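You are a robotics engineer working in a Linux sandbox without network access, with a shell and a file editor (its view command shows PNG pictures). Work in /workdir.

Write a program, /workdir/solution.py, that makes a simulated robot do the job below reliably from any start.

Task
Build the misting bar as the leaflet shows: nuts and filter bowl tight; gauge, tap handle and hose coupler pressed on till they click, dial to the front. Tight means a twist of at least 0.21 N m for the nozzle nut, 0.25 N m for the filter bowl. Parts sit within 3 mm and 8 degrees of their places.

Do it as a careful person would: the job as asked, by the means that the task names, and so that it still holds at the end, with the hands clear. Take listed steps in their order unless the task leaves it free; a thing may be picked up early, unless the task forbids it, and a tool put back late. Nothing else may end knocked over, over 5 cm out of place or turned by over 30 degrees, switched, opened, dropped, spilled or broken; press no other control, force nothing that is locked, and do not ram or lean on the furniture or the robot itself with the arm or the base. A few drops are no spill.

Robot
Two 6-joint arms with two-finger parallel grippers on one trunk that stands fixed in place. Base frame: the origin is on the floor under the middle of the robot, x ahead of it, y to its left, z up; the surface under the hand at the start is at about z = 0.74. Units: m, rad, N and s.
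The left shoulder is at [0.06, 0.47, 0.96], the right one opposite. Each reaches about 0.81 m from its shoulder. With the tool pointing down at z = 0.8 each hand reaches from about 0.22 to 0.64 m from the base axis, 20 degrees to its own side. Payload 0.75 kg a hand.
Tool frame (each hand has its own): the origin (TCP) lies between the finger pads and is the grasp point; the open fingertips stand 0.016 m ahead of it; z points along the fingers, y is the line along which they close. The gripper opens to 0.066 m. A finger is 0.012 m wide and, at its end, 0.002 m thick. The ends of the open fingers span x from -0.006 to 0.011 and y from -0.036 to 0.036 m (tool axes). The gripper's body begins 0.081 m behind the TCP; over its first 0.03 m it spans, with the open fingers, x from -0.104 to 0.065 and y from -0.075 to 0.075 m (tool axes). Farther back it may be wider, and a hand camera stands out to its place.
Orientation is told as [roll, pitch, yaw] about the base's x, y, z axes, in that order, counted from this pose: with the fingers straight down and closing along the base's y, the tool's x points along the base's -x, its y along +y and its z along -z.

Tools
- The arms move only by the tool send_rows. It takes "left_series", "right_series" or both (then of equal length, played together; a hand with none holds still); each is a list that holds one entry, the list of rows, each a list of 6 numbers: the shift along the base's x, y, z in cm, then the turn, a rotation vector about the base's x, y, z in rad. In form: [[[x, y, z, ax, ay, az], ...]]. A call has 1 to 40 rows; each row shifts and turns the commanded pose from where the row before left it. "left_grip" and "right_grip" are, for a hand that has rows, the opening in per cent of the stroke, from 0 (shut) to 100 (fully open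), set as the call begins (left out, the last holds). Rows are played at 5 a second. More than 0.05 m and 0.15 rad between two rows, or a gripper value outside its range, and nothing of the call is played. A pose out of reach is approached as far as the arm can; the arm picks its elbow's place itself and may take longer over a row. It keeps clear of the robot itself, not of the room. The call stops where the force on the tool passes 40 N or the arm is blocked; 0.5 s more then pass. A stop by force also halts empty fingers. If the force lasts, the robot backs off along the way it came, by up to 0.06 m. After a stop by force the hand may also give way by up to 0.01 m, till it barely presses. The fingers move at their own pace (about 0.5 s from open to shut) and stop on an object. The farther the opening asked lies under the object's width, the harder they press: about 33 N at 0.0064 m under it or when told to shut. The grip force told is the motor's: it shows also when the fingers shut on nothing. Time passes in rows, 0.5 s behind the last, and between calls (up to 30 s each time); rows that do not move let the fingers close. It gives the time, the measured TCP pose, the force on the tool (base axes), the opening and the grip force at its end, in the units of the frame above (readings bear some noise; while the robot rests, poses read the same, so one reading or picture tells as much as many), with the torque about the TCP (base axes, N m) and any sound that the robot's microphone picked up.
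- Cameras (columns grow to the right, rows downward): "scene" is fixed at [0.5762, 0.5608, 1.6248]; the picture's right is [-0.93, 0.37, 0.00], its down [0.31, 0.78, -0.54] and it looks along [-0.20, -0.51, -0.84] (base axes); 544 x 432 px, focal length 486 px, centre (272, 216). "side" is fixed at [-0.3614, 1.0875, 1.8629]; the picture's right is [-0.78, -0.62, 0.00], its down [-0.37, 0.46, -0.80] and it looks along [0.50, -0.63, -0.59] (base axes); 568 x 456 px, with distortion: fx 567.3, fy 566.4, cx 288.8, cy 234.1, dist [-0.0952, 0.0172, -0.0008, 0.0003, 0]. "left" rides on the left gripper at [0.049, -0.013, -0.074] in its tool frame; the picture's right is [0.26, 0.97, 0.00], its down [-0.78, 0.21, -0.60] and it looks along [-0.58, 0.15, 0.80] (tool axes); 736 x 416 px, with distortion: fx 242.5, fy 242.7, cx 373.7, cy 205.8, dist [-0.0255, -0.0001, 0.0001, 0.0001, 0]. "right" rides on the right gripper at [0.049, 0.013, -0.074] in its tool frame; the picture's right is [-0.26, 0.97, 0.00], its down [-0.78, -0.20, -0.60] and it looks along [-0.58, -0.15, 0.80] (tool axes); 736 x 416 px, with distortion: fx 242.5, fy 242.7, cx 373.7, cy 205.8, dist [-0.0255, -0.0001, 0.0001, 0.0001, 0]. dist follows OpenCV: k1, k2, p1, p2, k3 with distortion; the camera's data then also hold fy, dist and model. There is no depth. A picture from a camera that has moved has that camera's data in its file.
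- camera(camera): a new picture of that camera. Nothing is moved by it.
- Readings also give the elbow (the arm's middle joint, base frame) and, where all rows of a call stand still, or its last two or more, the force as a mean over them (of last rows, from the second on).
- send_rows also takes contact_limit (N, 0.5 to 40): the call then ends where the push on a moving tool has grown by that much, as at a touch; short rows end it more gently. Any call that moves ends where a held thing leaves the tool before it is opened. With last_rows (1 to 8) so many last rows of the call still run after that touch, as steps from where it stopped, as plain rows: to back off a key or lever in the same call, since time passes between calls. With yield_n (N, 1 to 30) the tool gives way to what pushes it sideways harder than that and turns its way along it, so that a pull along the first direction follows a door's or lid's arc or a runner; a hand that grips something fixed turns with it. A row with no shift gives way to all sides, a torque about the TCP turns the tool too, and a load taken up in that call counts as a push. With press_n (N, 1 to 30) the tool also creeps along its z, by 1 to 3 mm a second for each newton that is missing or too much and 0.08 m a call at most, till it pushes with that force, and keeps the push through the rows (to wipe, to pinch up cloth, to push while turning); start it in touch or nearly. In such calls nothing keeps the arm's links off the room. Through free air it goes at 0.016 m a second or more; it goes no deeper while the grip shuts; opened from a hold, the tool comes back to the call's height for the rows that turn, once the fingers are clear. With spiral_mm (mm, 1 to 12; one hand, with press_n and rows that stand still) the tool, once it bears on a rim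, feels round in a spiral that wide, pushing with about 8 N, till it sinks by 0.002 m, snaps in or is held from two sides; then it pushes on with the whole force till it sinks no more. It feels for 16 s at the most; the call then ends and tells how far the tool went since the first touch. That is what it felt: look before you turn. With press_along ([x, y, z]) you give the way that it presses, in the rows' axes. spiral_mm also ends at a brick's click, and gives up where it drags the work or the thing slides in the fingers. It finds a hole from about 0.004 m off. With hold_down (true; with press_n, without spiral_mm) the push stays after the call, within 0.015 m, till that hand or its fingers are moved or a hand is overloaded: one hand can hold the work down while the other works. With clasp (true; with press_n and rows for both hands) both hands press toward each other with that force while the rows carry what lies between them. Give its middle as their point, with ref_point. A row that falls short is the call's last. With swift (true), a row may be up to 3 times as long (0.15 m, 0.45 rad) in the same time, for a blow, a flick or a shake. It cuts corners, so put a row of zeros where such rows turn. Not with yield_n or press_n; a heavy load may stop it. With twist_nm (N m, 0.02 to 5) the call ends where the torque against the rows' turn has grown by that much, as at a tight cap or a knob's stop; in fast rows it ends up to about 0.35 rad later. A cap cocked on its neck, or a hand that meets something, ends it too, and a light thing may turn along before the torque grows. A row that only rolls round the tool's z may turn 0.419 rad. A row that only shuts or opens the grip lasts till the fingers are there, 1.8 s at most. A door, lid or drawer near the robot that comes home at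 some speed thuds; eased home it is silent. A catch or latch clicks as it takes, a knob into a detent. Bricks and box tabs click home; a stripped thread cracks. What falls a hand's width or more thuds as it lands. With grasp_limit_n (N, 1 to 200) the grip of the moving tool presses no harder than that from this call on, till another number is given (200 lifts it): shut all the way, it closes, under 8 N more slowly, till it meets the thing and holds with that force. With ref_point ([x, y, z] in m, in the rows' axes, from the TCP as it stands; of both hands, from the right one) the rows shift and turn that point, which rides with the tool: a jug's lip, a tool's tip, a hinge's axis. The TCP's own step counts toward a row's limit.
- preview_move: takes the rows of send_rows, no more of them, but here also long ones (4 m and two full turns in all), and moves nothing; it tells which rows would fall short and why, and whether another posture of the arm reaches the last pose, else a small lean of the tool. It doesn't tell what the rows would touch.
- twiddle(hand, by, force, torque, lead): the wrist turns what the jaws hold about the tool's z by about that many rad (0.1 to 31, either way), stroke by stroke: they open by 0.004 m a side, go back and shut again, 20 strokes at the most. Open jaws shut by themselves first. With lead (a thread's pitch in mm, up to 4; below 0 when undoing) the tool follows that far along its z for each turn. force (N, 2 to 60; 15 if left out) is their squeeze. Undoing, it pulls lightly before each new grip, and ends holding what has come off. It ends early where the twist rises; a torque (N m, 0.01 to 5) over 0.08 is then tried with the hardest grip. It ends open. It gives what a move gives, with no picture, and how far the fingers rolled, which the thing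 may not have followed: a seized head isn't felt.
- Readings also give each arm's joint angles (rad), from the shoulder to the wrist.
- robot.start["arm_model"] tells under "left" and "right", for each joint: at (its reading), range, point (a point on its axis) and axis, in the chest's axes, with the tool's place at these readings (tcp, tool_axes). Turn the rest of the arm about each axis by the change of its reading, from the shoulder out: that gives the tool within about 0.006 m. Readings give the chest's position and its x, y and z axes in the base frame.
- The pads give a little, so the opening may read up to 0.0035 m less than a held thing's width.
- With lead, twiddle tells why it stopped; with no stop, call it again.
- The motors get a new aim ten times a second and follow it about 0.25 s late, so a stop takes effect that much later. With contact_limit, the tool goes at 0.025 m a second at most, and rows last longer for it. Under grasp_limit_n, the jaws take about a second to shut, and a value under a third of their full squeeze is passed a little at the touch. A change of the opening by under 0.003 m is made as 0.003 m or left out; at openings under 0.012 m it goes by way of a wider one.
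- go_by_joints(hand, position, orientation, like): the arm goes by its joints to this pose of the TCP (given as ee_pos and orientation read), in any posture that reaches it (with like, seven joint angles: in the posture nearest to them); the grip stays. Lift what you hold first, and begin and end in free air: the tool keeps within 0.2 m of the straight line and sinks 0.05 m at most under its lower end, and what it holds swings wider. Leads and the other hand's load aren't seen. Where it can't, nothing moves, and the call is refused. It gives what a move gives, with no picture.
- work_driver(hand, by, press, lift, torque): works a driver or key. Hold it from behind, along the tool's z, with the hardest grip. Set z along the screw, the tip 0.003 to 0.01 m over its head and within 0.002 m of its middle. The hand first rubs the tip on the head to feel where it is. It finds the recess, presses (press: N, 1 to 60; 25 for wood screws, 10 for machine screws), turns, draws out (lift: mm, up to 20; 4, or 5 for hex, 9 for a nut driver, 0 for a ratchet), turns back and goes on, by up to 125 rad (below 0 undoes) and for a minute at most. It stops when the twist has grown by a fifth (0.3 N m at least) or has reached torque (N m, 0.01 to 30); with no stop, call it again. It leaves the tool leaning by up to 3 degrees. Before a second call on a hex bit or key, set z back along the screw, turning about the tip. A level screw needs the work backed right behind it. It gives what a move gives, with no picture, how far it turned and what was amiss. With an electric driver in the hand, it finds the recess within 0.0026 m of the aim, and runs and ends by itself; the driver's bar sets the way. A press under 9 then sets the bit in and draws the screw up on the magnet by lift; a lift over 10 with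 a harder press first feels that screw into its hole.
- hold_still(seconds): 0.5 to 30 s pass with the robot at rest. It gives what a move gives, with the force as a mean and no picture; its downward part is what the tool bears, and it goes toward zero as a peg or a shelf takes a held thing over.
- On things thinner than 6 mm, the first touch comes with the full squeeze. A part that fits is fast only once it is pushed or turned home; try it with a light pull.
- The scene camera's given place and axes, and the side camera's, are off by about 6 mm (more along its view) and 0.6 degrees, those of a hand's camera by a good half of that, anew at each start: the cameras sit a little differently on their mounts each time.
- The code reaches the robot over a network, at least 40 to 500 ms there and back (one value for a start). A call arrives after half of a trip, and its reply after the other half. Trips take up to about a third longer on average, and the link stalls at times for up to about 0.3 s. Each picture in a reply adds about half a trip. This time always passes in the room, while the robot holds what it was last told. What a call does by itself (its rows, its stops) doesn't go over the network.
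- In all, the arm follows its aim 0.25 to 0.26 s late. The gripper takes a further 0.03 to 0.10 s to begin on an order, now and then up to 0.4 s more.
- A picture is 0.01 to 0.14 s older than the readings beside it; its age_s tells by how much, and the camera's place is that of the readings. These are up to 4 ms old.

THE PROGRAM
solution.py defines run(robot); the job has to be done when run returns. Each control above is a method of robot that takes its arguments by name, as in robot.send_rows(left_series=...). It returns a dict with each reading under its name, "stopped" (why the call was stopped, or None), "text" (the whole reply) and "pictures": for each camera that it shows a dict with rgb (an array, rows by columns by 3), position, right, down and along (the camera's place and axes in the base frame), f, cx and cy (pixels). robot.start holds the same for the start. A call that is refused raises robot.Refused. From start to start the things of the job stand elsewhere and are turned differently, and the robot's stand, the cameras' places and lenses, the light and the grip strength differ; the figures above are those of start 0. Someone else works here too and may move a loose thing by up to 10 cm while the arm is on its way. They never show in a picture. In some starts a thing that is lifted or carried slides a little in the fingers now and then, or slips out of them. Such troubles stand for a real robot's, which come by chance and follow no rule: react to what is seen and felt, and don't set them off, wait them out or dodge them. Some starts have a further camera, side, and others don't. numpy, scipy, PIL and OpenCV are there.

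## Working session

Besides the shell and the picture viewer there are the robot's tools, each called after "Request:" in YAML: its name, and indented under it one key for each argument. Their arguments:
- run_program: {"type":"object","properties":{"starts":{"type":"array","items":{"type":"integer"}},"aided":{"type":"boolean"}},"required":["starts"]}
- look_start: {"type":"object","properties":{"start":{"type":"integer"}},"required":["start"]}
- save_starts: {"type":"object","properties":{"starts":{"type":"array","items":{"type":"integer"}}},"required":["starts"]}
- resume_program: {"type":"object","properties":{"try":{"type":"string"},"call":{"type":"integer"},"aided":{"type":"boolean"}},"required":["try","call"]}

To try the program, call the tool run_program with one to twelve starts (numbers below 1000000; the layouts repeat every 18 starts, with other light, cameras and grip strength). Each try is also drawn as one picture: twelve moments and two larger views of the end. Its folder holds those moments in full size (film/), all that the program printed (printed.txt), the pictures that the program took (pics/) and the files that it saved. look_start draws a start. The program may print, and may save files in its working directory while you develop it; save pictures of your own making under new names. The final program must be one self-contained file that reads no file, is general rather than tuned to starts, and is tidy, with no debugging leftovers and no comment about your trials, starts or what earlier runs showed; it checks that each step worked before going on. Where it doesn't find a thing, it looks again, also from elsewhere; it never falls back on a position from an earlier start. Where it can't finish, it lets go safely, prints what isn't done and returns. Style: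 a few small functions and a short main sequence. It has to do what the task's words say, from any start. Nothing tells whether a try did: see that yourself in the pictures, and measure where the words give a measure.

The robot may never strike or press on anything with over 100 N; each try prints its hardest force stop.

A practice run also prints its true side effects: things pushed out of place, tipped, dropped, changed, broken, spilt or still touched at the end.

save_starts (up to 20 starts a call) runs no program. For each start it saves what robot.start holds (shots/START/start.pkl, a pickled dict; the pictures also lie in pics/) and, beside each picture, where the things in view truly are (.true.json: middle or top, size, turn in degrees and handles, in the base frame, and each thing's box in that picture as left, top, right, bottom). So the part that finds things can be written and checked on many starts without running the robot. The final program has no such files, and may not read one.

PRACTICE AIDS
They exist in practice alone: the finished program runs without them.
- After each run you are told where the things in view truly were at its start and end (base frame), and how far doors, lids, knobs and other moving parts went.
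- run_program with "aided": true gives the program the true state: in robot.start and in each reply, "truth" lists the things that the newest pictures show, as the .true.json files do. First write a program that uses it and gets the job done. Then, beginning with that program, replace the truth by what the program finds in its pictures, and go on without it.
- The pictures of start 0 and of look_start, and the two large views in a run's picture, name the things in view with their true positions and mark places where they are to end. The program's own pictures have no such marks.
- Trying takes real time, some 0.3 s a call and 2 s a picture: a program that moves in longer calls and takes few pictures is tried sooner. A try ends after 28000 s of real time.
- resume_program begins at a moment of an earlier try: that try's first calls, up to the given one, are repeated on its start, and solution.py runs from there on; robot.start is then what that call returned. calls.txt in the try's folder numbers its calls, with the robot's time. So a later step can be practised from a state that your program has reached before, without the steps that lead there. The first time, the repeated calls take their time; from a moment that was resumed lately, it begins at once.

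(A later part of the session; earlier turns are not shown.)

```bash
cd /workdir; cat src/a_base.py src/b_model.py src/b_parts.py
```

```text
"""Builds the misting bar: finds each part with the hand cameras, fits it and checks it.

All places are in the bench frame: origin under the manifold's middle on the mat, axes as the base's.
"""
import cv2
import numpy as np

MM = 1e-3
UP = np.array([0., 0., 1.])
SIDE = {'left': 1, 'right': -1}


# ---------------------------------------------------------------- poses

def rot(w):
    return cv2.Rodrigues(np.asarray(w, float))[0]


def rotvec(R):
    w = np.array([R[2, 1] - R[1, 2], R[0, 2] - R[2, 0], R[1, 0] - R[0, 1]]) / 2
    s, c = np.linalg.norm(w), (np.trace(R) - 1) / 2
    if s < 1e-3 and c < 0:
        return cv2.Rodrigues(np.array(R))[0].ravel()
    return w * np.arctan2(s, c) / max(s, 1e-12)


def rx(a):
    return rot([a, 0, 0])


def ry(a):
    return rot([0, a, 0])


def rz(a):
    return rot([0, 0, a])


def pose(R=np.eye(3), p=(0, 0, 0)):
    M = np.eye(4)
    M[:3, :3], M[:3, 3] = R, p
    return M


def inv(M):
    return pose(M[:3, :3].T, -M[:3, :3].T @ M[:3, 3])


def apply(M, X):
    return np.asarray(X) @ M[:3, :3].T + M[:3, 3]


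def shifted(M, d):
    return pose(M[:3, :3], M[:3, 3] + d)


def twist(x, centre):
    """The shift x[:3] with the turn x[3:] about a centre."""
    R = rot(x[3:])
    return pose(R, centre + x[:3] - R @ centre)


def offset(A, B):
    """The twist about B's origin that brings B to A."""
    return np.r_[A[:3, 3] - B[:3, 3], rotvec(A[:3, :3] @ B[:3, :3].T)]


def norm(v):
    return np.linalg.norm(v, axis=-1)


def unit(v):
    return v / np.maximum(norm(v), 1e-12)[..., None]


def angle(a, b):
    return np.arccos(np.clip(unit(a) @ unit(b), -1, 1))


# ---------------------------------------------------------------- arm kinematics (base frame)

DOWN = np.diag([-1., 1., -1.])
UPPER_ARM, FOREARM, HAND = np.array([0.06, 0, 0.3]), 0.3, 0.2
JOINT_LOW = np.array([-3., -1.7, 0.38, -2.9, 0.12, -2.95])
JOINT_HIGH = np.array([3., 1.2, 2.75, 2.9, 2.1, 2.95])


def shoulder(hand):
    return np.array([0.06, 0.47 * SIDE[hand], 0.96])


def forward(hand, q):
    """Tool pose, and a point on and the direction of each joint's axis."""
    A = rz(q[0])
    B = A @ ry(q[1])
    C = B @ ry(q[2])
    D = C @ rz(q[3])
    F = D @ ry(q[4])
    start = shoulder(hand)
    elbow = start + B @ UPPER_ARM
    wrist = elbow + C[:, 2] * FOREARM
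    return (pose(F @ rz(q[5]), wrist + F[:, 2] * HAND), np.array([start, start, elbow, wrist, wrist, wrist]),
            np.array([UP, A[:, 1], B[:, 1], C[:, 2], D[:, 1], F[:, 2]]))


def inverse(hand, M):
    """Joint angles for a tool pose; the arm is stretched toward a pose out of reach."""
    w = M[:3, 3] - M[:3, 2] * HAND - shoulder(hand)
    upper, crank = norm(UPPER_ARM), np.arctan2(UPPER_ARM[0], UPPER_ARM[2])
    bend = np.arccos(np.clip((w @ w - upper ** 2 - FOREARM ** 2) / (2 * upper * FOREARM), -1, 1))
    waist = np.arctan2(w[1], w[0])
    lift = (np.arctan2(norm(w[:2]), w[2]) - crank
            - np.arctan2(FOREARM * np.sin(bend), upper + FOREARM * np.cos(bend)))
    R = (rz(waist) @ ry(lift + bend + crank)).T @ M[:3, :3]
    return np.array([waist, lift, bend + crank, np.arctan2(R[1, 2], R[0, 2]),
                     np.arccos(np.clip(R[2, 2], -1, 1)), np.arctan2(R[2, 1], -R[2, 0])])


# ---------------------------------------------------------------- shapes

class Shape:
    """Convex solids, each (round, pose, half sizes, colour); a round one is a cone's frustum along its z."""

    def __init__(self, solids):
        self.solids = solids
        self.round, self.pose, self.size, self.rgb = (np.array(column) for column in zip(*solids))
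        self.radius = np.where(self.round, np.hypot(self.size[:, :2].max(1), self.size[:, 2]), norm(self.size))

    def at(self, M):
        return Shape([(rnd, M @ P, size, rgb) for rnd, P, size, rgb in self.solids])

    def __add__(self, other):
        return Shape(self.solids + other.solids) if other else self

    def points(self, j, U):
        """Points of the solids j, given in coordinates that run from -1 to 1 across each."""
        z = self.size[j]
        r = (z[:, 0] + z[:, 1] + (z[:, 1] - z[:, 0]) * U[:, 2]) / 2
        P = U * np.where(self.round[j, None], np.c_[r, r, z[:, 2]], z)
        return np.einsum('kab,kb->ka', self.pose[j, :3, :3], P) + self.pose[j, :3, 3]

    def distance(self, X, within=0.03):
        """Least signed distance of the points X from the solids."""
        i, j = np.nonzero(norm(X[:, None] - self.pose[:, :3, 3]) < self.radius + within)
        p, z = np.einsum('kab,ka->kb', self.pose[j, :3, :3], X[i] - self.pose[j, :3, 3]), self.size[j]
        r = (z[:, 0] + z[:, 1] + (z[:, 1] - z[:, 0]) * np.clip(p[:, 2] / z[:, 2], -1, 1)) / 2
        d = np.abs(p) - z
        d[self.round[j], :2] = np.c_[norm(p[:, :2]) - r, 0 * r - 1][self.round[j]]
        return (norm(np.maximum(d, 0)) + np.minimum(d.max(1), 0)).min(initial=within)

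    def cast(self, eye, D):
        """Nearest solid (or -1), its distance and its normal along the unit rays D."""
        v = self.pose[:, :3, 3] - eye
        gap = norm(v) ** 2 - self.radius ** 2
        i, j = np.nonzero(D @ v.T >= np.where(gap > 0, np.sqrt(np.abs(gap)), -np.inf))
        R, z, rnd, k = self.pose[:, :3, :3], self.size[j], self.round[j], np.arange(len(i))
        p, d = np.einsum('jab,ja->jb', R, -v)[j], np.einsum('kab,ka->kb', R[j], D[i])
        d = np.where(np.abs(d) < 1e-9, 1e-9, d)
        enter, leave = (-np.sign(d) * z - p) / d, (np.sign(d) * z - p) / d
        face = np.where(rnd, 2, enter.argmax(1))
        t, n = enter[k, face], np.zeros_like(d)
        n[k, face] = -np.sign(d[k, face])
        taper = (z[:, 1] - z[:, 0]) / (2 * z[:, 2])
        r = (z[:, 0] + z[:, 1]) / 2 + taper * p[:, 2]
        a = d[:, 0] ** 2 + d[:, 1] ** 2 - (taper * d[:, 2]) ** 2
        b = p[:, 0] * d[:, 0] + p[:, 1] * d[:, 1] - taper * d[:, 2] * r
        c = p[:, 0] ** 2 + p[:, 1] ** 2 - r * r
        cap, root = (a * t + 2 * b) * t + c <= 0, (-b - np.sqrt(np.maximum(b * b - a * c, 0))) / a
        wall = rnd & ~cap & (b * b > a * c) & (root >= t) & (root <= leave[:, 2])
        hit = np.where(rnd, cap | wall, t < leave.min(1))
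        t = np.where(wall, root, t)
        n[wall] = unit(np.c_[unit((p + t[:, None] * d)[wall, :2]), -taper[wall]])
        k = k[hit & (t > 0)]
        k = k[np.argsort(-t[k])]
        who, far, N = np.full(len(D), -1), np.full(len(D), 9.), np.zeros((len(D), 3))
        who[i[k]], far[i[k]], N[i[k]] = j[k], t[k], np.einsum('kab,kb->ka', R[j[k]], n[k])
        return who, far, N

    def outline(self, eye, gap):
        """Points on the solids' edges and limbs as seen from eye: solid, coordinates, and those of a neighbour."""
        found = []
        for j, (rnd, M, z, _) in enumerate(self.solids):
            e = (eye - M[:3, 3]) @ M[:3, :3]
            step, flat = gap * max(norm(e) - self.radius[j] / 2, 0.1), z[2] < 0.2 * MM

            def ticks(half):
                n = max(1, int(2 * half / step))
                return ((np.arange(n) + .5) * 2 / n - 1)[:, None] + [0, 1e-3]

            if rnd:
                for side in (1,) if flat else (-1, 1):
                    a = ticks(max(np.pi * z[max(side, 0)], 4 * step)) * np.pi
                    found.append((j, np.dstack([np.cos(a), np.sin(a), 0 * a + side])))
                c = (z[0] + z[1] + (z[1] - z[0]) * e[2] / z[2]) / 2 / max(norm(e[:2]), 1e-9)
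                if abs(c) < 1 and z[2] > step / 4:
                    t = ticks(z[2])
                    for a in np.arctan2(e[1], e[0]) + np.arccos(c) * np.array([-1, 1]):
                        found.append((j, np.dstack([0 * t + np.cos(a), 0 * t + np.sin(a), t])))
                continue
            for k in range(2 if flat else 3):
                t, m, n = ticks(z[k]), (k + 1) % 3, (k + 2) % 3
                for a, b in (-1, -1), (-1, 1), (1, -1), (1, 1):
                    if (a * e[m] > z[m] or b * e[n] > z[n]) and not (flat and (b, a)[k] < 0):
                        found.append((j, np.roll(np.dstack([t, 0 * t + a, 0 * t + b]), k, 2)))
        U = np.concatenate([u for _, u in found])
        return np.concatenate([np.full(len(u), j) for j, u in found]), U[:, 0], U[:, 1]


def box(centre, size, rgb, yaw=0.):
    """A box, in millimetres."""
    return [(False, pose(rz(yaw), np.array(centre) * MM), np.array(size) * MM / 2, rgb)]


def turned(rgb, *profile, at=(0, 0, 0), axis=np.eye(3)):
    """A turned body from (height, diameter) pairs, in millimetres."""
    return [(True, pose(axis, (at + axis[:, 2] * (z0 + z1) / 2) * MM), np.array([d0, d1, z1 - z0]) * MM / 2, rgb)
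            for (z0, d0), (z1, d1) in zip(profile, profile[1:]) if z1 > z0]


def disc(rgb, z, diameter, **place):
    return turned(rgb, (z, diameter), (z + 0.1, diameter), **place)


# ---------------------------------------------------------------- the bench and the hand (mm)

MAT, TABLE, STEEL, LABEL = (104, 135, 143), (125, 132, 134), (168, 171, 172), (80, 125, 75)
WHITE, GREY, MESH, HOLE = (203, 204, 204), (148, 156, 156), (105, 115, 118), (75, 78, 78)
BLACK, DARK, BRASS, GLASS = (52, 57, 59), (11, 12, 12), (160, 132, 52), (100, 121, 137)
ORANGE, BLUE, GREEN, LIME = (208, 115, 48), (52, 93, 195), (78, 162, 90), (110, 195, 62)
RED, YELLOW = (185, 67, 60), (202, 185, 60)
ALONG_Y, FACING_FRONT = rx(-np.pi / 2), ry(-np.pi / 2)
OUTLET_Y = (211.8, 153.8, 95.8, 37.8)
FILTER_Y, GAUGE_Y, TAP_Y, SPIGOT_Y = -35., -104.9, -160.9, -214.8
TABLE_Z = -7.5


def bench(bands=(GREY,) * 4):
    s = box((90, 0, TABLE_Z - 10), (700, 1300, 20), TABLE) + box((-49.8, 0, -3.8), (340, 879.8, 7.4), MAT)
    s += box((0, 0, 4), (79.1, 478.7, 8.1), (100, 130, 138)) + box((0, 0, 8.1), (79.1, 478.7, .1), STEEL)
    s += box((-28.6, 124.9, 8.2), (15.7, 149.6, .2), LABEL)
    s += turned(WHITE, (-215, 25), (228, 25), (228, 27.5), (236.5, 27.5), at=(0, 0, 25.8), axis=ALONG_Y)
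    for y, band in zip(OUTLET_Y, bands):
        at = (0, y, 0)
        s += turned(WHITE, (26, 18), (39, 26.8), (46.3, 26.8), (46.3, 22.4), (59.4, 22.4), at=at)
        s += turned(band, (39.1, 27.4), (46.1, 27.4), at=at) + disc(HOLE, 59.4, 13.4, at=at)
    at = (0, FILTER_Y, 0)
    s += turned(BLACK, (12, 46.6), (40.8, 46.6), (40.8, 53.6), (46.6, 53.6), (46.6, 41.6), (59.2, 41.6), at=at)
    s += disc(DARK, 59.2, 26.6, at=at)
    at = (0, GAUGE_Y, 0)
    s += turned(WHITE, (25.8, 27.1), (39.8, 27.1), (39.8, 21), (54.6, 21), at=at) + disc(HOLE, 54.6, 9.8, at=at)
    s += turned(BRASS, (12, 31.9), (40.4, 31.9), (48.7, 17.2), at=(0, TAP_Y, 0))
    s += box((0, TAP_Y, 52.9), (4.8, 8.9, 8.4), GREY)
    s += turned(WHITE, (14, 29.1), (44.8, 29.1), at=(0, SPIGOT_Y, 0))
    s += turned(BRASS, (44.8, 14.2), (62.4, 14.2), at=(0, SPIGOT_Y, 0))
    for y in 182.7, 66.7, -132.9:
        s += box((0, y, 23.1), (29.8, 8.6, 30.1), BLACK)
    for y, width, top, hole in (285, 30.3, 22, 13), (342, 26.4, 10, 8.4):
        s += box((-35, y, top / 2), (220.7, width, top), WHITE)
        for x in -125, -65, -5, 55:
            s += disc(HOLE, top, hole, at=(x, y, 0))
    for x in -46, -14:
        s += box((x, -300, 4.7), (6, 64, 9.5), WHITE)
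    s += box((-29.9, -385.2, 8.1), (30.1, 30.1, 16.2), WHITE) + disc(HOLE, 16.2, 9.5, at=(-29.9, -385.2, 0))
    return Shape(s)


MOUNT = {'left': pose(rot([-0.5445, -0.4191, 1.263]), [0.0487, -0.0127, -0.074]),
         'right': pose(rot([-0.4489, -0.5835, 1.7597]), [0.0485, 0.0133, -0.0748])}
STROKE = 0.066
FINGER_EDGES = np.array([[(-1.3, -0.1, 15.85), (-25.2, 6.6, -49.6)], [(-1.3, -0.1, 15.85), (7.3, 0, 16)],
                         [(8.4, 2, 16), (19.6, 26.3, -39.6)]])
FINGER_WEDGE = np.array([(-1.3, 0, 16), (8.4, 0, 16), (8.4, 2, 16), (-1.3, 2, 16),
                         (-25.2, 6.6, -50), (19.6, 5.6, -39.6), (19.6, 26.3, -39.6), (-21.5, 26.3, -39.6)])
FINGER_BASE = np.array([(x, y, z) for y in (6.5, 26.5) for x, z in (
    (19, -38), (28, -45), (31, -53), (29, -62), (23, -68), (23, -85), (-28, -85), (-28, -56), (-25, -49))])


def both_fingers(points, opening):
    """Points of one finger (mm, y from its tip's face) for each of the two, in the tool frame."""
    return [(points * MM + [0, opening / 2, 0]) * [1, side, 1] for side in (-1, 1)]


def skin(corners, n):
    """Points on the edges and inside of a block given by two faces of four corners each."""
    a, b, c = (t[..., None] for t in np.meshgrid(*[np.linspace(0, 1, k) for k in n], indexing='ij'))
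    low, high = ((1 - b) * ((1 - a) * f[0] + a * f[1]) + b * ((1 - a) * f[3] + a * f[2]) for f in (corners[:4], corners[4:]))
    return ((1 - c) * low + c * high).reshape(-1, 3)


def block(x0, x1, y0, y1, z0, z1, n):
    return skin(np.array([(x, y, z) for z in (z0, z1) for x, y in ((x0, y0), (x1, y0), (x1, y1), (x0, y1))]), n)


FINGER_TIP = skin(FINGER_WEDGE, (4, 2, 15))
FINGER_ROOT = block(-28, 30, 6.5, 27, -48, -78, (4, 2, 3))
PALM = np.r_[block(-104, 65, -75, 75, -81, -140, (9, 8, 2)), block(35, 72, -38, 38, -62, -81, (3, 5, 1))] * MM
BEHIND = Shape(box((250, 190, 55), (190, 300, 125), GREY) + box((260, -180, 160), (200, 540, 335), GREY))


# ---------------------------------------------------------------- the parts (mm, z up as fitted, origin at the foot)

class Kind:
    """A kind of part: its shape, the colour that it is found by and the tilts at which it comes to rest."""

    def __init__(self, name, solids, colour, tilts, symmetry=0, least_gain=60):
        self.name, self.shape, self.colour = name, Shape(solids), colour
        self.symmetry, self.least_gain, self.least_area = symmetry, least_gain, 25 * MM ** 2
        self.hull = np.concatenate([self.shape.points(*self.shape.outline(eye, 0.01)[:2])
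                                    for eye in np.array([[.2, .2, .2], [-.2, -.2, -.2]])])
        self.height = self.hull[:, 2].max()
        self.middle = UP * self.height / 2
        self.extent = norm(self.hull - self.middle).max()
        self.key_height = min(self.height / 2, 15 * MM)
        turns = [rz(yaw) @ ry(tilt) for tilt in np.radians(tilts)
                 for yaw in (np.arange(18) * np.pi / 9 if symmetry or abs(np.sin(tilt)) > 0.1 else [0])]
        self.rests = [(R, -((self.hull - self.middle) @ R[2]).min()) for R in turns]

    def turn_between(self, A, B):
        """The angle between two poses, leaving out turns that the part's symmetry hides."""
        if not self.symmetry:
            return angle(A[:3, 2], B[:3, 2])
        return min(norm(rotvec(A[:3, :3] @ rz(2 * np.pi * k / self.symmetry) @ B[:3, :3].T))
                   for k in range(self.symmetry))


def nozzle(name, rgb):
    return Kind(name, turned(rgb, (0, 5.6), (1, 7.7), (6.1, 7.7), (6.1, 18.9), (9, 18.9), (9, 12.9), (21.4, 12.9),
                             (25.1, 8.9)) + disc(WHITE, 25.1, 5), rgb, (0, 43, 103))


STRAINER = Kind('tip strainer', turned(MESH, (0, 9.7), (1.6, 11.9), (19.5, 11.9))
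                + turned(GREEN, (19.5, 18.9), (28.3, 18.9)) + disc((27, 58, 30), 28.3, 9.2), GREEN, (0, 50, 80, 180))
NOZZLES = {ORANGE: nozzle('orange nozzle', ORANGE), BLUE: nozzle('blue nozzle', BLUE)}
NUT = Kind('nozzle nut', turned(BLACK, (0, 31.5), (18.6, 31.5), (18.6, 30.3), (23.6, 30.3), (25.3, 27.5))
           + disc(DARK, 25.3, 14.2), BLACK, (0, 90), least_gain=250)
RING = Kind('sealing ring', sum((turned(RED, (-4, 5.4), (4, 5.4), at=rz(a) @ [23.5, 0, 2.5], axis=rz(a) @ ALONG_Y)
                                 for a in np.arange(20) * np.pi / 10), []), RED, (0,))
SCREEN = Kind('filter screen', turned(YELLOW, (0, 25.5), (5.6, 25.5)) + turned(MESH, (5.6, 23.5), (47.6, 23.5))
              + turned(YELLOW, (47.6, 25.5), (53.2, 25.5)) + disc((45, 45, 30), 53.2, 17.5)
              + disc((45, 45, 30), -0.1, 17.5), YELLOW, (0, 90))
BOWL = Kind('filter bowl', turned(BLACK, (0, 53.9), (11.4, 53.9))
            + turned(GLASS, (11.4, 46.2), (53, 46.2), (56, 43.6)), BLACK, (0, 90))
GAUGE = Kind('gauge', turned(BRASS, (0, 8.1), (12.5, 8.1), (12.5, 14.9), (22, 14.9))
             + turned(BLACK, (-10.5, 41.4), (10.7, 41.4), at=(0, 0, 42.5), axis=FACING_FRONT)
             + disc(WHITE, 10.7, 38.1, at=(0, 0, 42.5), axis=FACING_FRONT), BLACK, (0, 90, -90), 1, 300)
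HANDLE = Kind('tap handle', box((0, 0, 6), (13.7, 18, 12), RED) + box((0, 0, 17.8), (9, 43.3, 11.6), RED),
              RED, (0, 100), 2, 150)
COUPLER = Kind('hose coupler', turned(LIME, (0, 28.5), (23, 28.5))
               + turned(GREY, (23, 28.2), (30, 23.4), (30, 11.7), (49, 11.7)), LIME, (0, 90))
RING.rests.append((np.eye(3), 12 * MM))
```

```bash
cd /workdir; cat src/c_vision.py src/d_arm.py src/e_find.py
```

```text
# ---------------------------------------------------------------- vision

OPPONENT = np.array([[.2, .2, .2], [.8, -.8, 0], [.4, .4, -.8]], np.float32)


def is_mat(rgb):
    r, g, b = np.moveaxis(rgb, -1, 0)
    return (g > 1.12 * r) & (b > 1.1 * r) & (np.abs(b - g) < 0.22 * g) & (g > 45) & (g < 2 * r)


def shade(shape, who, normals):
    return shape.rgb[who] * (0.67 + 0.33 * np.maximum(normals[:, 2:], -0.3))


class View:
    """A picture, white-balanced on the mat, with its camera's pose."""

    def __init__(self, picture, C):
        self.lens = {key: value for key, value in picture.items() if key != 'rgb'}
        self.C = C
        rgb = cv2.GaussianBlur(np.asarray(picture['rgb'], np.float32), (0, 0), 0.7)
        mat = rgb[::3, ::3][is_mat(rgb[::3, ::3])]
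        self.rgb = rgb * (MAT / np.median(mat, 0)).astype(np.float32) if len(mat) > 300 else rgb
        self.free = np.ones(rgb.shape[:2], np.uint8)

    def distort(self, xy):
        k1, k2, p1, p2 = self.lens.get('dist', np.zeros(4))[:4]
        x, y = xy[..., 0], xy[..., 1]
        r2 = x * x + y * y
        g = 1 + r2 * (k1 + r2 * k2)
        return np.stack([x * g + 2 * p1 * x * y + p2 * (r2 + 2 * x * x),
                         y * g + p1 * (r2 + 2 * y * y) + 2 * p2 * x * y], -1)

    def scale(self):
        return np.array([self.lens['f'], self.lens.get('fy', self.lens['f'])]), (self.lens['cx'], self.lens['cy'])

    def pixels(self, X, C=None):
        Y, (f, centre) = apply(inv(self.C if C is None else C), X), self.scale()
        uv = self.distort(Y[..., :2] / np.maximum(Y[..., 2:], 0.35 * norm(Y)[..., None])) * f + centre
        return np.where(Y[..., 2:] > 0.35 * norm(Y)[..., None], uv, -999.)

    def rays(self, uv):
        f, centre = self.scale()
        xy = seen = (uv - centre) / f
        for _ in range(6):
            xy = xy + seen - self.distort(xy)
        return unit(np.c_[xy, np.ones(len(xy))]) @ self.C[:3, :3].T

    @staticmethod
    def sample(image, uv):
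        flat = uv.reshape(-1, 2).astype(np.float32)
        grid = np.pad(flat, ((0, 1024 - len(flat) % 1024), (0, 0))).reshape(-1, 1024, 2)
        out = cv2.remap(image, grid[..., 0], grid[..., 1], cv2.INTER_LINEAR)
        return out.reshape(-1, *image.shape[2:])[:len(flat)].reshape(uv.shape[:-1] + image.shape[2:])

    def shows(self, uv):
        return self.sample(self.free, uv) > 0

    def hide_fingers(self, mount, opening):
        """Takes the hand's own fingers out of the picture's usable part."""
        f, centre = self.scale()
        for corners in both_fingers(FINGER_WEDGE, opening) + both_fingers(FINGER_BASE, opening):
            chords = corners[:, None, None] + np.linspace(0, 1, 12)[:, None] * (corners - corners[:, None])[:, :, None]
            Y = apply(inv(mount), chords.reshape(-1, 3))
            xy = (Y[:, :2] / Y[:, 2:])[Y[:, 2] > 0.3 * norm(Y)]
            hull = cv2.convexHull(xy.astype(np.float32))[:, 0]
            ring = hull[:, None] + np.linspace(0, 1, 8)[:, None] * (np.roll(hull, -1, 0) - hull)[:, None]
            cv2.fillPoly(self.free, [np.round(self.distort(ring.reshape(-1, 2)) * f + centre).astype(np.int32)], 0)
        self.free = cv2.erode(self.free, np.ones((3, 3), np.uint8))

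    def normals(self, X, neighbours):
        return unit(self.pixels(neighbours) - self.pixels(X))[:, ::-1] * [1, -1]

    def edges(self, shape, others=None, gap=0.025):
        """The shape's visible edge points, their normals in the picture and the colour step due across them."""
        eye, scene = self.C[:3, 3], shape + others
        j, U, beside = shape.outline(eye, gap)
        keep = self.shows(self.pixels(shape.points(j, U)))
        j, U, X, beside = j[keep], U[keep], shape.points(j, U)[keep], shape.points(j, beside)[keep]
        uv, n = self.pixels(X), self.normals(X, beside)
        who, far, N = scene.cast(eye, self.rays(np.r_[uv - 0.8 * n, uv + 0.8 * n]))
        before, after = (shade(scene, who, N) @ OPPONENT.T).reshape(2, -1, 3)
        who, far, step = who.reshape(2, -1), far.reshape(2, -1) - norm(X - eye), after - before
        keep = (((who == j) & (np.abs(far) < 8 * MM)).any(0) & ((far > -2 * MM) | (who == j)).all(0)
                & (who >= 0).all(0) & (norm(step) > 12))
        self.last_outline = j[keep], U[keep]  # DEV
        return X[keep], n[keep], step[keep]

    def search(self, X, n, step, span):
        """For each edge point, how far along n the colour step most like the one due lies, and a weight."""
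        t = np.arange(-span - 2, span + 3)
        uv, along_edge = self.pixels(X)[:, None] + t[:, None] * n[:, None], n[:, None, ::-1] * [1, -1]
        profile = sum(self.sample(self.rgb, uv + k * along_edge) for k in (-1, 0, 1)) @ OPPONENT.T / 3
        change, free = profile[:, 2:] - profile[:, :-2], self.shows(uv)
        size, like = norm(change), np.einsum('ktc,kc->kt', change, unit(step))
        merit = np.minimum(like ** 2 / (size + 1e-6) / norm(step)[:, None] * 2, 1) * (like > 0.6 * size)
        merit = (merit * (free[:, 2:] & free[:, :-2]))[:, 1:-1]
        merit *= (size[:, 1:-1] >= size[:, 2:]) & (size[:, 1:-1] >= size[:, :-2])
        best, k = (merit * np.exp(-0.5 * (t[2:-2] / span) ** 2)).argmax(1), np.arange(len(X))
        left, peak, right = size[k, best], size[k, best + 1], size[k, best + 2]
        fraction = np.clip(0.5 * (left - right) / np.minimum(left - 2 * peak + right, -1e-6), -.5, .5)
        return t[best + 2] + fraction, np.where((merit[k, best] > 0.2) & (peak > 4), np.minimum(peak / 15, 1), 0)

    def slopes(self, X, n, centre):
        """How the points move along n in the picture under a twist about the centre."""
        uv = self.pixels(X)
        g = np.stack([((self.pixels(X + 1e-5 * e) - uv) * n).sum(1) / 1e-5 for e in np.eye(3)], 1)
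        return np.c_[g, np.cross(X - centre, g)]


def align(views, edges_of, centre, prior, spans):
    """The twist about the centre that lays model edges on those in the views.

    edges_of(view, motion) gives the edges of the moved model; prior is the twist's information matrix.
    Returns the motion, the information that the pictures gave, and the share and number of edge points met."""
    motion, known = np.eye(4), []
    for k, span in enumerate(spans):
        if k % 2 == 0:
            known = [(apply(inv(motion), X), n, step) for X, n, step in (edges_of(v, motion) for v in views)]
        pivot, rows = apply(motion, centre), []
        for view, (X, n, step) in zip(views, known):
            X = apply(motion, X)
            rows.append(np.c_[view.slopes(X, n, pivot), np.transpose(view.search(X, n, step, span))])
        J, d, w = np.split(np.concatenate(rows), [6, 7], 1)
        d, w, x = d[:, 0], w[:, 0], np.zeros(6)
        moved = np.r_[pivot - centre, rotvec(motion[:3, :3])]
        for width in span / np.array([2, 3, 4, 5]):
            weight = w / (1 + ((d - J @ x) / width) ** 2) ** 2 / (2 * width) ** 2
            information = J.T @ (J * weight[:, None])
            x = np.linalg.solve(information + prior, J.T @ (weight * d) - prior @ moved)
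        motion = twist(x, pivot) @ motion
    met = ((w > 0) & (np.abs(d - J @ x) < 1)).sum()
    return motion, information, met / max(len(d), 1), met


def spread(shift, turn):
    """The information matrix of a pose known to within these deviations."""
    return np.diag(1 / np.r_[np.broadcast_to(shift, 3), np.broadcast_to(turn, 3)] ** 2)


def find_mount(pictures, hand):
    """The hand camera's pose in the tool frame, from the fingers' edges in (picture, opening) pairs."""
    views = [View(picture, MOUNT[hand]) for picture, _ in pictures]
    openings = {id(view): opening for view, (_, opening) in zip(views, pictures)}

    def edges_of(view, motion):
        found = []
        for lines, side in zip(both_fingers(FINGER_EDGES, openings[id(view)]), (-1, 1)):
            middle = apply(motion, [3 * MM, side * (openings[id(view)] / 2 + 3 * MM), -15 * MM])
            for (a, b), t in zip(apply(motion, lines), ((.05, .8, 14), (.25, .75, 4), (.06, .7, 14))):
                X = a + np.linspace(*t)[:, None] * (b - a)
                n = view.normals(X, X + 1e-3 * (b - a))
                found.append(np.c_[X, n * np.sign(((view.pixels(X) - view.pixels(middle)) * n).sum(1))[:, None]])
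        X, n = np.split(np.concatenate(found), [3], 1)
        return X, n, np.tile([45., -20, -5], (len(X), 1))

    motion = align(views, edges_of, MOUNT[hand][:3, 3], spread(4 * MM, 0.007), (26, 16, 10, 5, 3, 3))[0]
    return inv(motion) @ MOUNT[hand]


def find_bench(view, shape):
    """A rough camera pose, by matching the mat's pattern seen from above with the bench's."""
    def grid(xs, ys):
        return np.stack(np.broadcast_arrays(xs[:, None], ys[None], 0.), -1)

    cell = 8 * MM
    xs, ys = np.arange(-34, 23) * cell, np.arange(-62, 63) * cell
    model = grid(xs, ys)
    who = shape.cast(UP * 50, unit(model.reshape(-1, 3) - UP * 50))[0].reshape(model.shape[:2])
    pattern = np.where(who == 1, 1, np.where(who == 0, -1, -2)).astype(np.float32)
    seen = np.where(is_mat(view.rgb), 1, -1).astype(np.float32) * view.free
    ground, eye, ranked = grid(np.arange(-54, 43) * cell, np.arange(-92, 93) * cell), view.C[:3, 3], []
    for roll in np.radians([-7, -3.5, 0, 3.5, 7]):
        for pitch in np.radians([-7, -3.5, 0, 3.5, 7]):
            for yaw in np.radians(np.arange(-18, 19, 3)):
                C = twist(np.array([0, 0, 0, roll, pitch, yaw]), eye) @ view.C
                above = view.sample(seen, view.pixels(ground, C))
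                match = cv2.matchTemplate(above, pattern, cv2.TM_CCORR)
                i, k = np.unravel_index(match.argmax(), match.shape)
                cover = np.abs(above[i:i + len(xs), k:k + len(ys)] * pattern).sum()
                ranked.append((2.5 * match[i, k] - 1.5 * cover, shifted(C, model[0, 0] - ground[i, k])))
    return [C for _, C in sorted(ranked, key=lambda entry: -entry[0])[:6]]


# ---------------------------------------------------------------- an arm: calibration and motion

BENCH_GUESS = pose(p=(0.495, -0.03, 0.748))
ERROR_SD = np.r_[.02, .02, .02, .05, .05, .07, .08, .1, .005, .012, .012, .12, [.5 * MM] * 3, [.003] * 3]
LOOK_NOISE = np.linalg.inv(spread(0.35 * MM, 0.0015))


def screws(points, axes, at):
    """The twists at a point that turns about these axes give."""
    return np.c_[np.cross(axes, at - points), axes].T


class Calibration:
    """Joint offsets, the bench's place and the tool's offset, fitted to where the camera saw itself."""

    def __init__(self, hand):
        self.hand, self.mount = hand, MOUNT[hand]
        self.x, self.covariance, self.sightings = np.zeros(18), np.diag(ERROR_SD ** 2), []

    def frames(self):
        return twist(self.x[6:12], np.zeros(3)) @ inv(BENCH_GUESS), twist(self.x[12:], np.zeros(3))

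    def true(self, read):
        """The tool's true pose on the bench for a pose as the robot reads it."""
        base, tool = self.frames()
        return base @ forward(self.hand, inverse(self.hand, read) + self.x[:6])[0] @ tool

    def joints(self, M):
        """The joint readings at which the tool truly has the pose M."""
        base, tool = self.frames()
        return inverse(self.hand, inv(base) @ M @ inv(tool)) - self.x[:6]

    def read(self, M):
        return forward(self.hand, self.joints(M))[0]

    def camera(self, read):
        """The camera's pose and its derivatives by the calibration's numbers."""
        base, tool = self.frames()
        M, points, axes = forward(self.hand, inverse(self.hand, read) + self.x[:6])
        M = base @ M @ tool
        C, still = M @ self.mount, np.zeros((3, 3))
        return C, np.c_[screws(apply(base, points), axes @ base[:3, :3].T, C[:3, 3]),
                        np.r_[np.eye(3), still], screws(self.x[6:9], np.eye(3), C[:3, 3]),
                        np.r_[M[:3, :3], still], screws(M[:3, 3], M[:3, :3].T, C[:3, 3])]

    def learn(self, read, C, information):
        self.sightings.append((read, C, np.linalg.inv(np.linalg.inv(information + np.eye(6)) + LOOK_NOISE)))
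        for _ in range(5 if len(self.sightings) < 6 else 1):
            H, g = np.diag(ERROR_SD ** -2), -self.x / ERROR_SD ** 2
            for read, C, W in self.sightings:
                expected, A = self.camera(read)
                r = offset(C, expected)
                W = W / (1 + r @ W @ r / 40 * (len(self.sightings) >= 6))
                H, g = H + A.T @ W @ A, g + A.T @ W @ r
            self.covariance = np.linalg.inv(H)
            self.x = self.x + self.covariance @ g

    def place(self, view, read, shape, others=None):
        """Sets the view's camera pose from the bench in its picture and learns from it; tells whether it could."""
        expected, A = self.camera(read)
        doubt = 2 * A @ self.covariance @ A.T + 2 * LOOK_NOISE
        blur = np.sqrt(np.trace(doubt[:3, :3]) / 0.2 ** 2 + np.trace(doubt[3:, 3:])) * view.lens['f']
        view.C, tries = expected, []
        spans = (20, 14, 9, 5, 3, 3) if blur > 5 else (5, 3, 3)
        prior = spread(0.02, 0.06) if blur > 40 else np.linalg.inv(doubt)
        for view.C in find_bench(view, shape) if blur > 40 else [expected]:
            motion, information, share, met = align(
                [view], lambda v, m: v.edges(shape.at(m), others and others.at(m)), view.C[:3, 3], prior, spans)
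            tries.append((share * (met > (150 if blur > 5 else 40)), inv(motion) @ view.C, information))
        share, C, information = max(tries, key=lambda entry: entry[0])
        view.C, view.share, view.blur = (C if share > 0.5 else expected), share, blur
        if share > 0.5:
            self.learn(read, C, information)
        return share > 0.5


# ---------------------------------------------------------------- finding parts

def misfit(seen, due, darkest=0.6):
    """From 0 to 1, how unlike the colour due a colour is, whatever the light on it."""
    k = np.clip((seen * due).sum(-1) / ((due * due).sum(-1) + 1), darkest, 1.35)[..., None]
    return 1 - np.exp(-(norm(seen - k * due) / (11 + 0.11 * norm(k * due))) ** 2)


class Patch:
    """A square of a view round a point, to compare with shapes drawn there."""
    SIZE = 45

    def __init__(self, view, centre, radius, scene):
        self.eye = view.C[:3, 3]
        across = unit(np.cross(centre - self.eye, view.C[:3, 0]))
        self.axes = np.array([across, unit(np.cross(centre - self.eye, across))])
        self.cell = radius / (self.SIZE // 2)
        X = centre + (np.indices((self.SIZE, self.SIZE))[::-1].reshape(2, -1).T * self.cell - radius) @ self.axes
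        self.rays, self.seen = unit(X - self.eye), view.sample(view.rgb, view.pixels(X))
        self.free = view.shows(view.pixels(X))
        who, self.far, N = scene.cast(self.eye, self.rays)
        self.plain, self.gains = np.where(who >= 0, misfit(self.seen, shade(scene, who, N), 0.5), 0.8), {}

    def compare(self, shape):
        """How much better the shape explains the pixels, how many it explains, and how many it covers."""
        who, far, N = shape.cast(self.eye, self.rays)
        front = (far < self.far) & self.free
        wrong = misfit(self.seen[front], shade(shape, who[front], N[front]))
        return np.array([(self.plain[front] - wrong).sum(), (1 - wrong).sum(), front.sum()])

    def slide(self, shape, shifts):
        """Roughly how much better the shape explains the pixels at each of these shifts."""
        who, far, _ = shape.cast(self.eye, self.rays)
        total, square = 0, (self.SIZE, self.SIZE)
        for rgb in set(map(tuple, shape.rgb)):
            if rgb not in self.gains:
                gain = (self.plain - misfit(self.seen, np.array(rgb), 0.45)) * self.free
                self.gains[rgb] = gain.reshape(square).astype(np.float32)
            stencil = ((far < self.far) & (shape.rgb == rgb).all(1)[who]).reshape(square).astype(np.float32)
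            total = total + cv2.filter2D(self.gains[rgb], -1, stencil, borderType=cv2.BORDER_CONSTANT)
        return View.sample(total, shifts @ self.axes.T / self.cell + self.SIZE // 2)


def blobs(view, kind, scene):
    """Points on the table under the patches of a kind's colour that the scene does not explain."""
    rgb, eye = view.rgb[::2, ::2], view.C[:3, 3]
    mask = (misfit(rgb, np.array(kind.colour, np.float32), 0.4) < 0.5) & (view.free[::2, ::2] > 0)
    rays = view.rays(np.argwhere(mask)[:, ::-1] * 2.)
    X = eye + rays * (kind.key_height - eye[2]) / np.minimum(rays[:, 2:], -0.01)
    keep = (rays[:, 2] < -0.3) & on_table(X)
    who, _, N = scene.cast(eye, rays[keep])
    keep[keep] = (who >= 0) & (misfit(rgb[mask][keep], shade(scene, who, N), 0.5) > 0.6)
    mask[mask] = keep
    mask = cv2.morphologyEx(mask.astype(np.uint8), cv2.MORPH_OPEN, np.ones((2, 2), np.uint8))
    _, _, stats, middles = cv2.connectedComponentsWithStats(mask)
    rays = view.rays(middles[1:] * 2 - 1)
    far = (kind.key_height - eye[2]) / np.minimum(rays[:, 2], -0.01)
    area = stats[1:, 4] * (2 * far / view.lens['f']) ** 2
    return [(a, point) for a, point in zip(area, eye + rays * far[:, None]) if a > kind.least_area]


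def refine(kind, M, views, scene, prior, spans=(6, 4, 3, 3, 2)):
    """The part's pose fitted to its edges in the views, and the share of them that was met."""
    motion, _, share, _ = align(views, lambda v, m: v.edges(kind.shape.at(m @ M), scene, 0.012),
                                apply(M, kind.middle), prior, spans)
    return motion @ M, share


def nearby(scene, point, reach=0.07):
    """The solids that may show round a point."""
    return Shape([s for s, near in zip(scene.solids, norm(scene.pose[:, :3, 3] - point) < scene.radius + reach) if near])


def on_table(X):
    return (np.abs(X[..., 0] + 0.04) < 0.21) & (np.abs(X[..., 1]) < 0.59)


def ground(X):
    """The height of the mat or the table under points."""
    return np.where((np.abs(X[..., 0] + 0.05) < 0.17) & (np.abs(X[..., 1]) < 0.44), 0, TABLE_Z * MM)


def seeing(views, point, most=4):
    return sorted((v for v in views if v.shows(v.pixels(point))), key=lambda v: norm(v.C[:3, 3] - point))[:most]


def recognise(kind, point, views, scene):
    """The resting pose near a point in which a part best explains the views: (gain, match, pose)."""
    scene, views, slack = nearby(scene, point), seeing(views, point), 0.7 * kind.extent
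    if not views:
        return 0, 0, None
    patches = [Patch(v, point, kind.extent + slack, scene) for v in views]
    steps = np.linspace(-slack, slack, 21)
    places = point + np.stack(np.meshgrid(steps, steps, [0, 3.5 * MM]), -1).reshape(-1, 3)
    places[:, 2] += ground(places) - point[2]
    guesses = []
    for R, height in kind.rests:
        centre = np.r_[point[:2], height]
        shape = kind.shape.at(pose(R, centre - R @ kind.middle))
        gains = sum(patch.slide(shape, places + UP * height - centre) for patch in patches)
        guesses.append((gains.max(), pose(R, places[gains.argmax()] + UP * height - R @ kind.middle)))

    def judged(M):
        gain, good, covered = sum(patch.compare(kind.shape.at(M)) for patch in patches)
        return gain / len(patches) * (patches[0].cell / MM) ** 2, good / (covered + 5), M

    chosen = []
    for _, M in sorted(guesses, key=lambda entry: -entry[0]):
        if len(chosen) < 4 and all(kind.turn_between(M, other) > 0.5 for other in chosen):
            chosen.append(M)
    ranked = [judged(M) for M in chosen]
    ranked += [judged(refine(kind, M, views, scene, spread(3 * MM, 0.2))[0]) for _, match, M in ranked if match > 0.4]
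    return max(ranked, key=lambda entry: entry[0])


def detect(kind, views, scene, wanted=lambda point: True):
    """The parts of a kind that the views show on the table, the clearest first: (gain, match, pose)."""
    found, tried = [], []
    for _, point in sorted((blob for v in views for blob in blobs(v, kind, scene)), key=lambda blob: -blob[0]):
        if wanted(point) and all(norm((point - other)[:2]) > 0.6 * kind.extent for other in tried):
            gain, match, M = recognise(kind, point, views, scene)
            tried.append(point)
            if match > 0.55 and gain > kind.least_gain and on_table(M[:3, 3]):
                found.append((gain, match, M))
                tried.append(apply(M, kind.middle))
    kept = []
    for gain, match, M in sorted(found, key=lambda entry: -entry[0]):
        if all(norm(apply(M, kind.middle) - apply(other[2], kind.middle)) > kind.extent for other in kept):
            kept.append((gain, match, M))
    return kept
```

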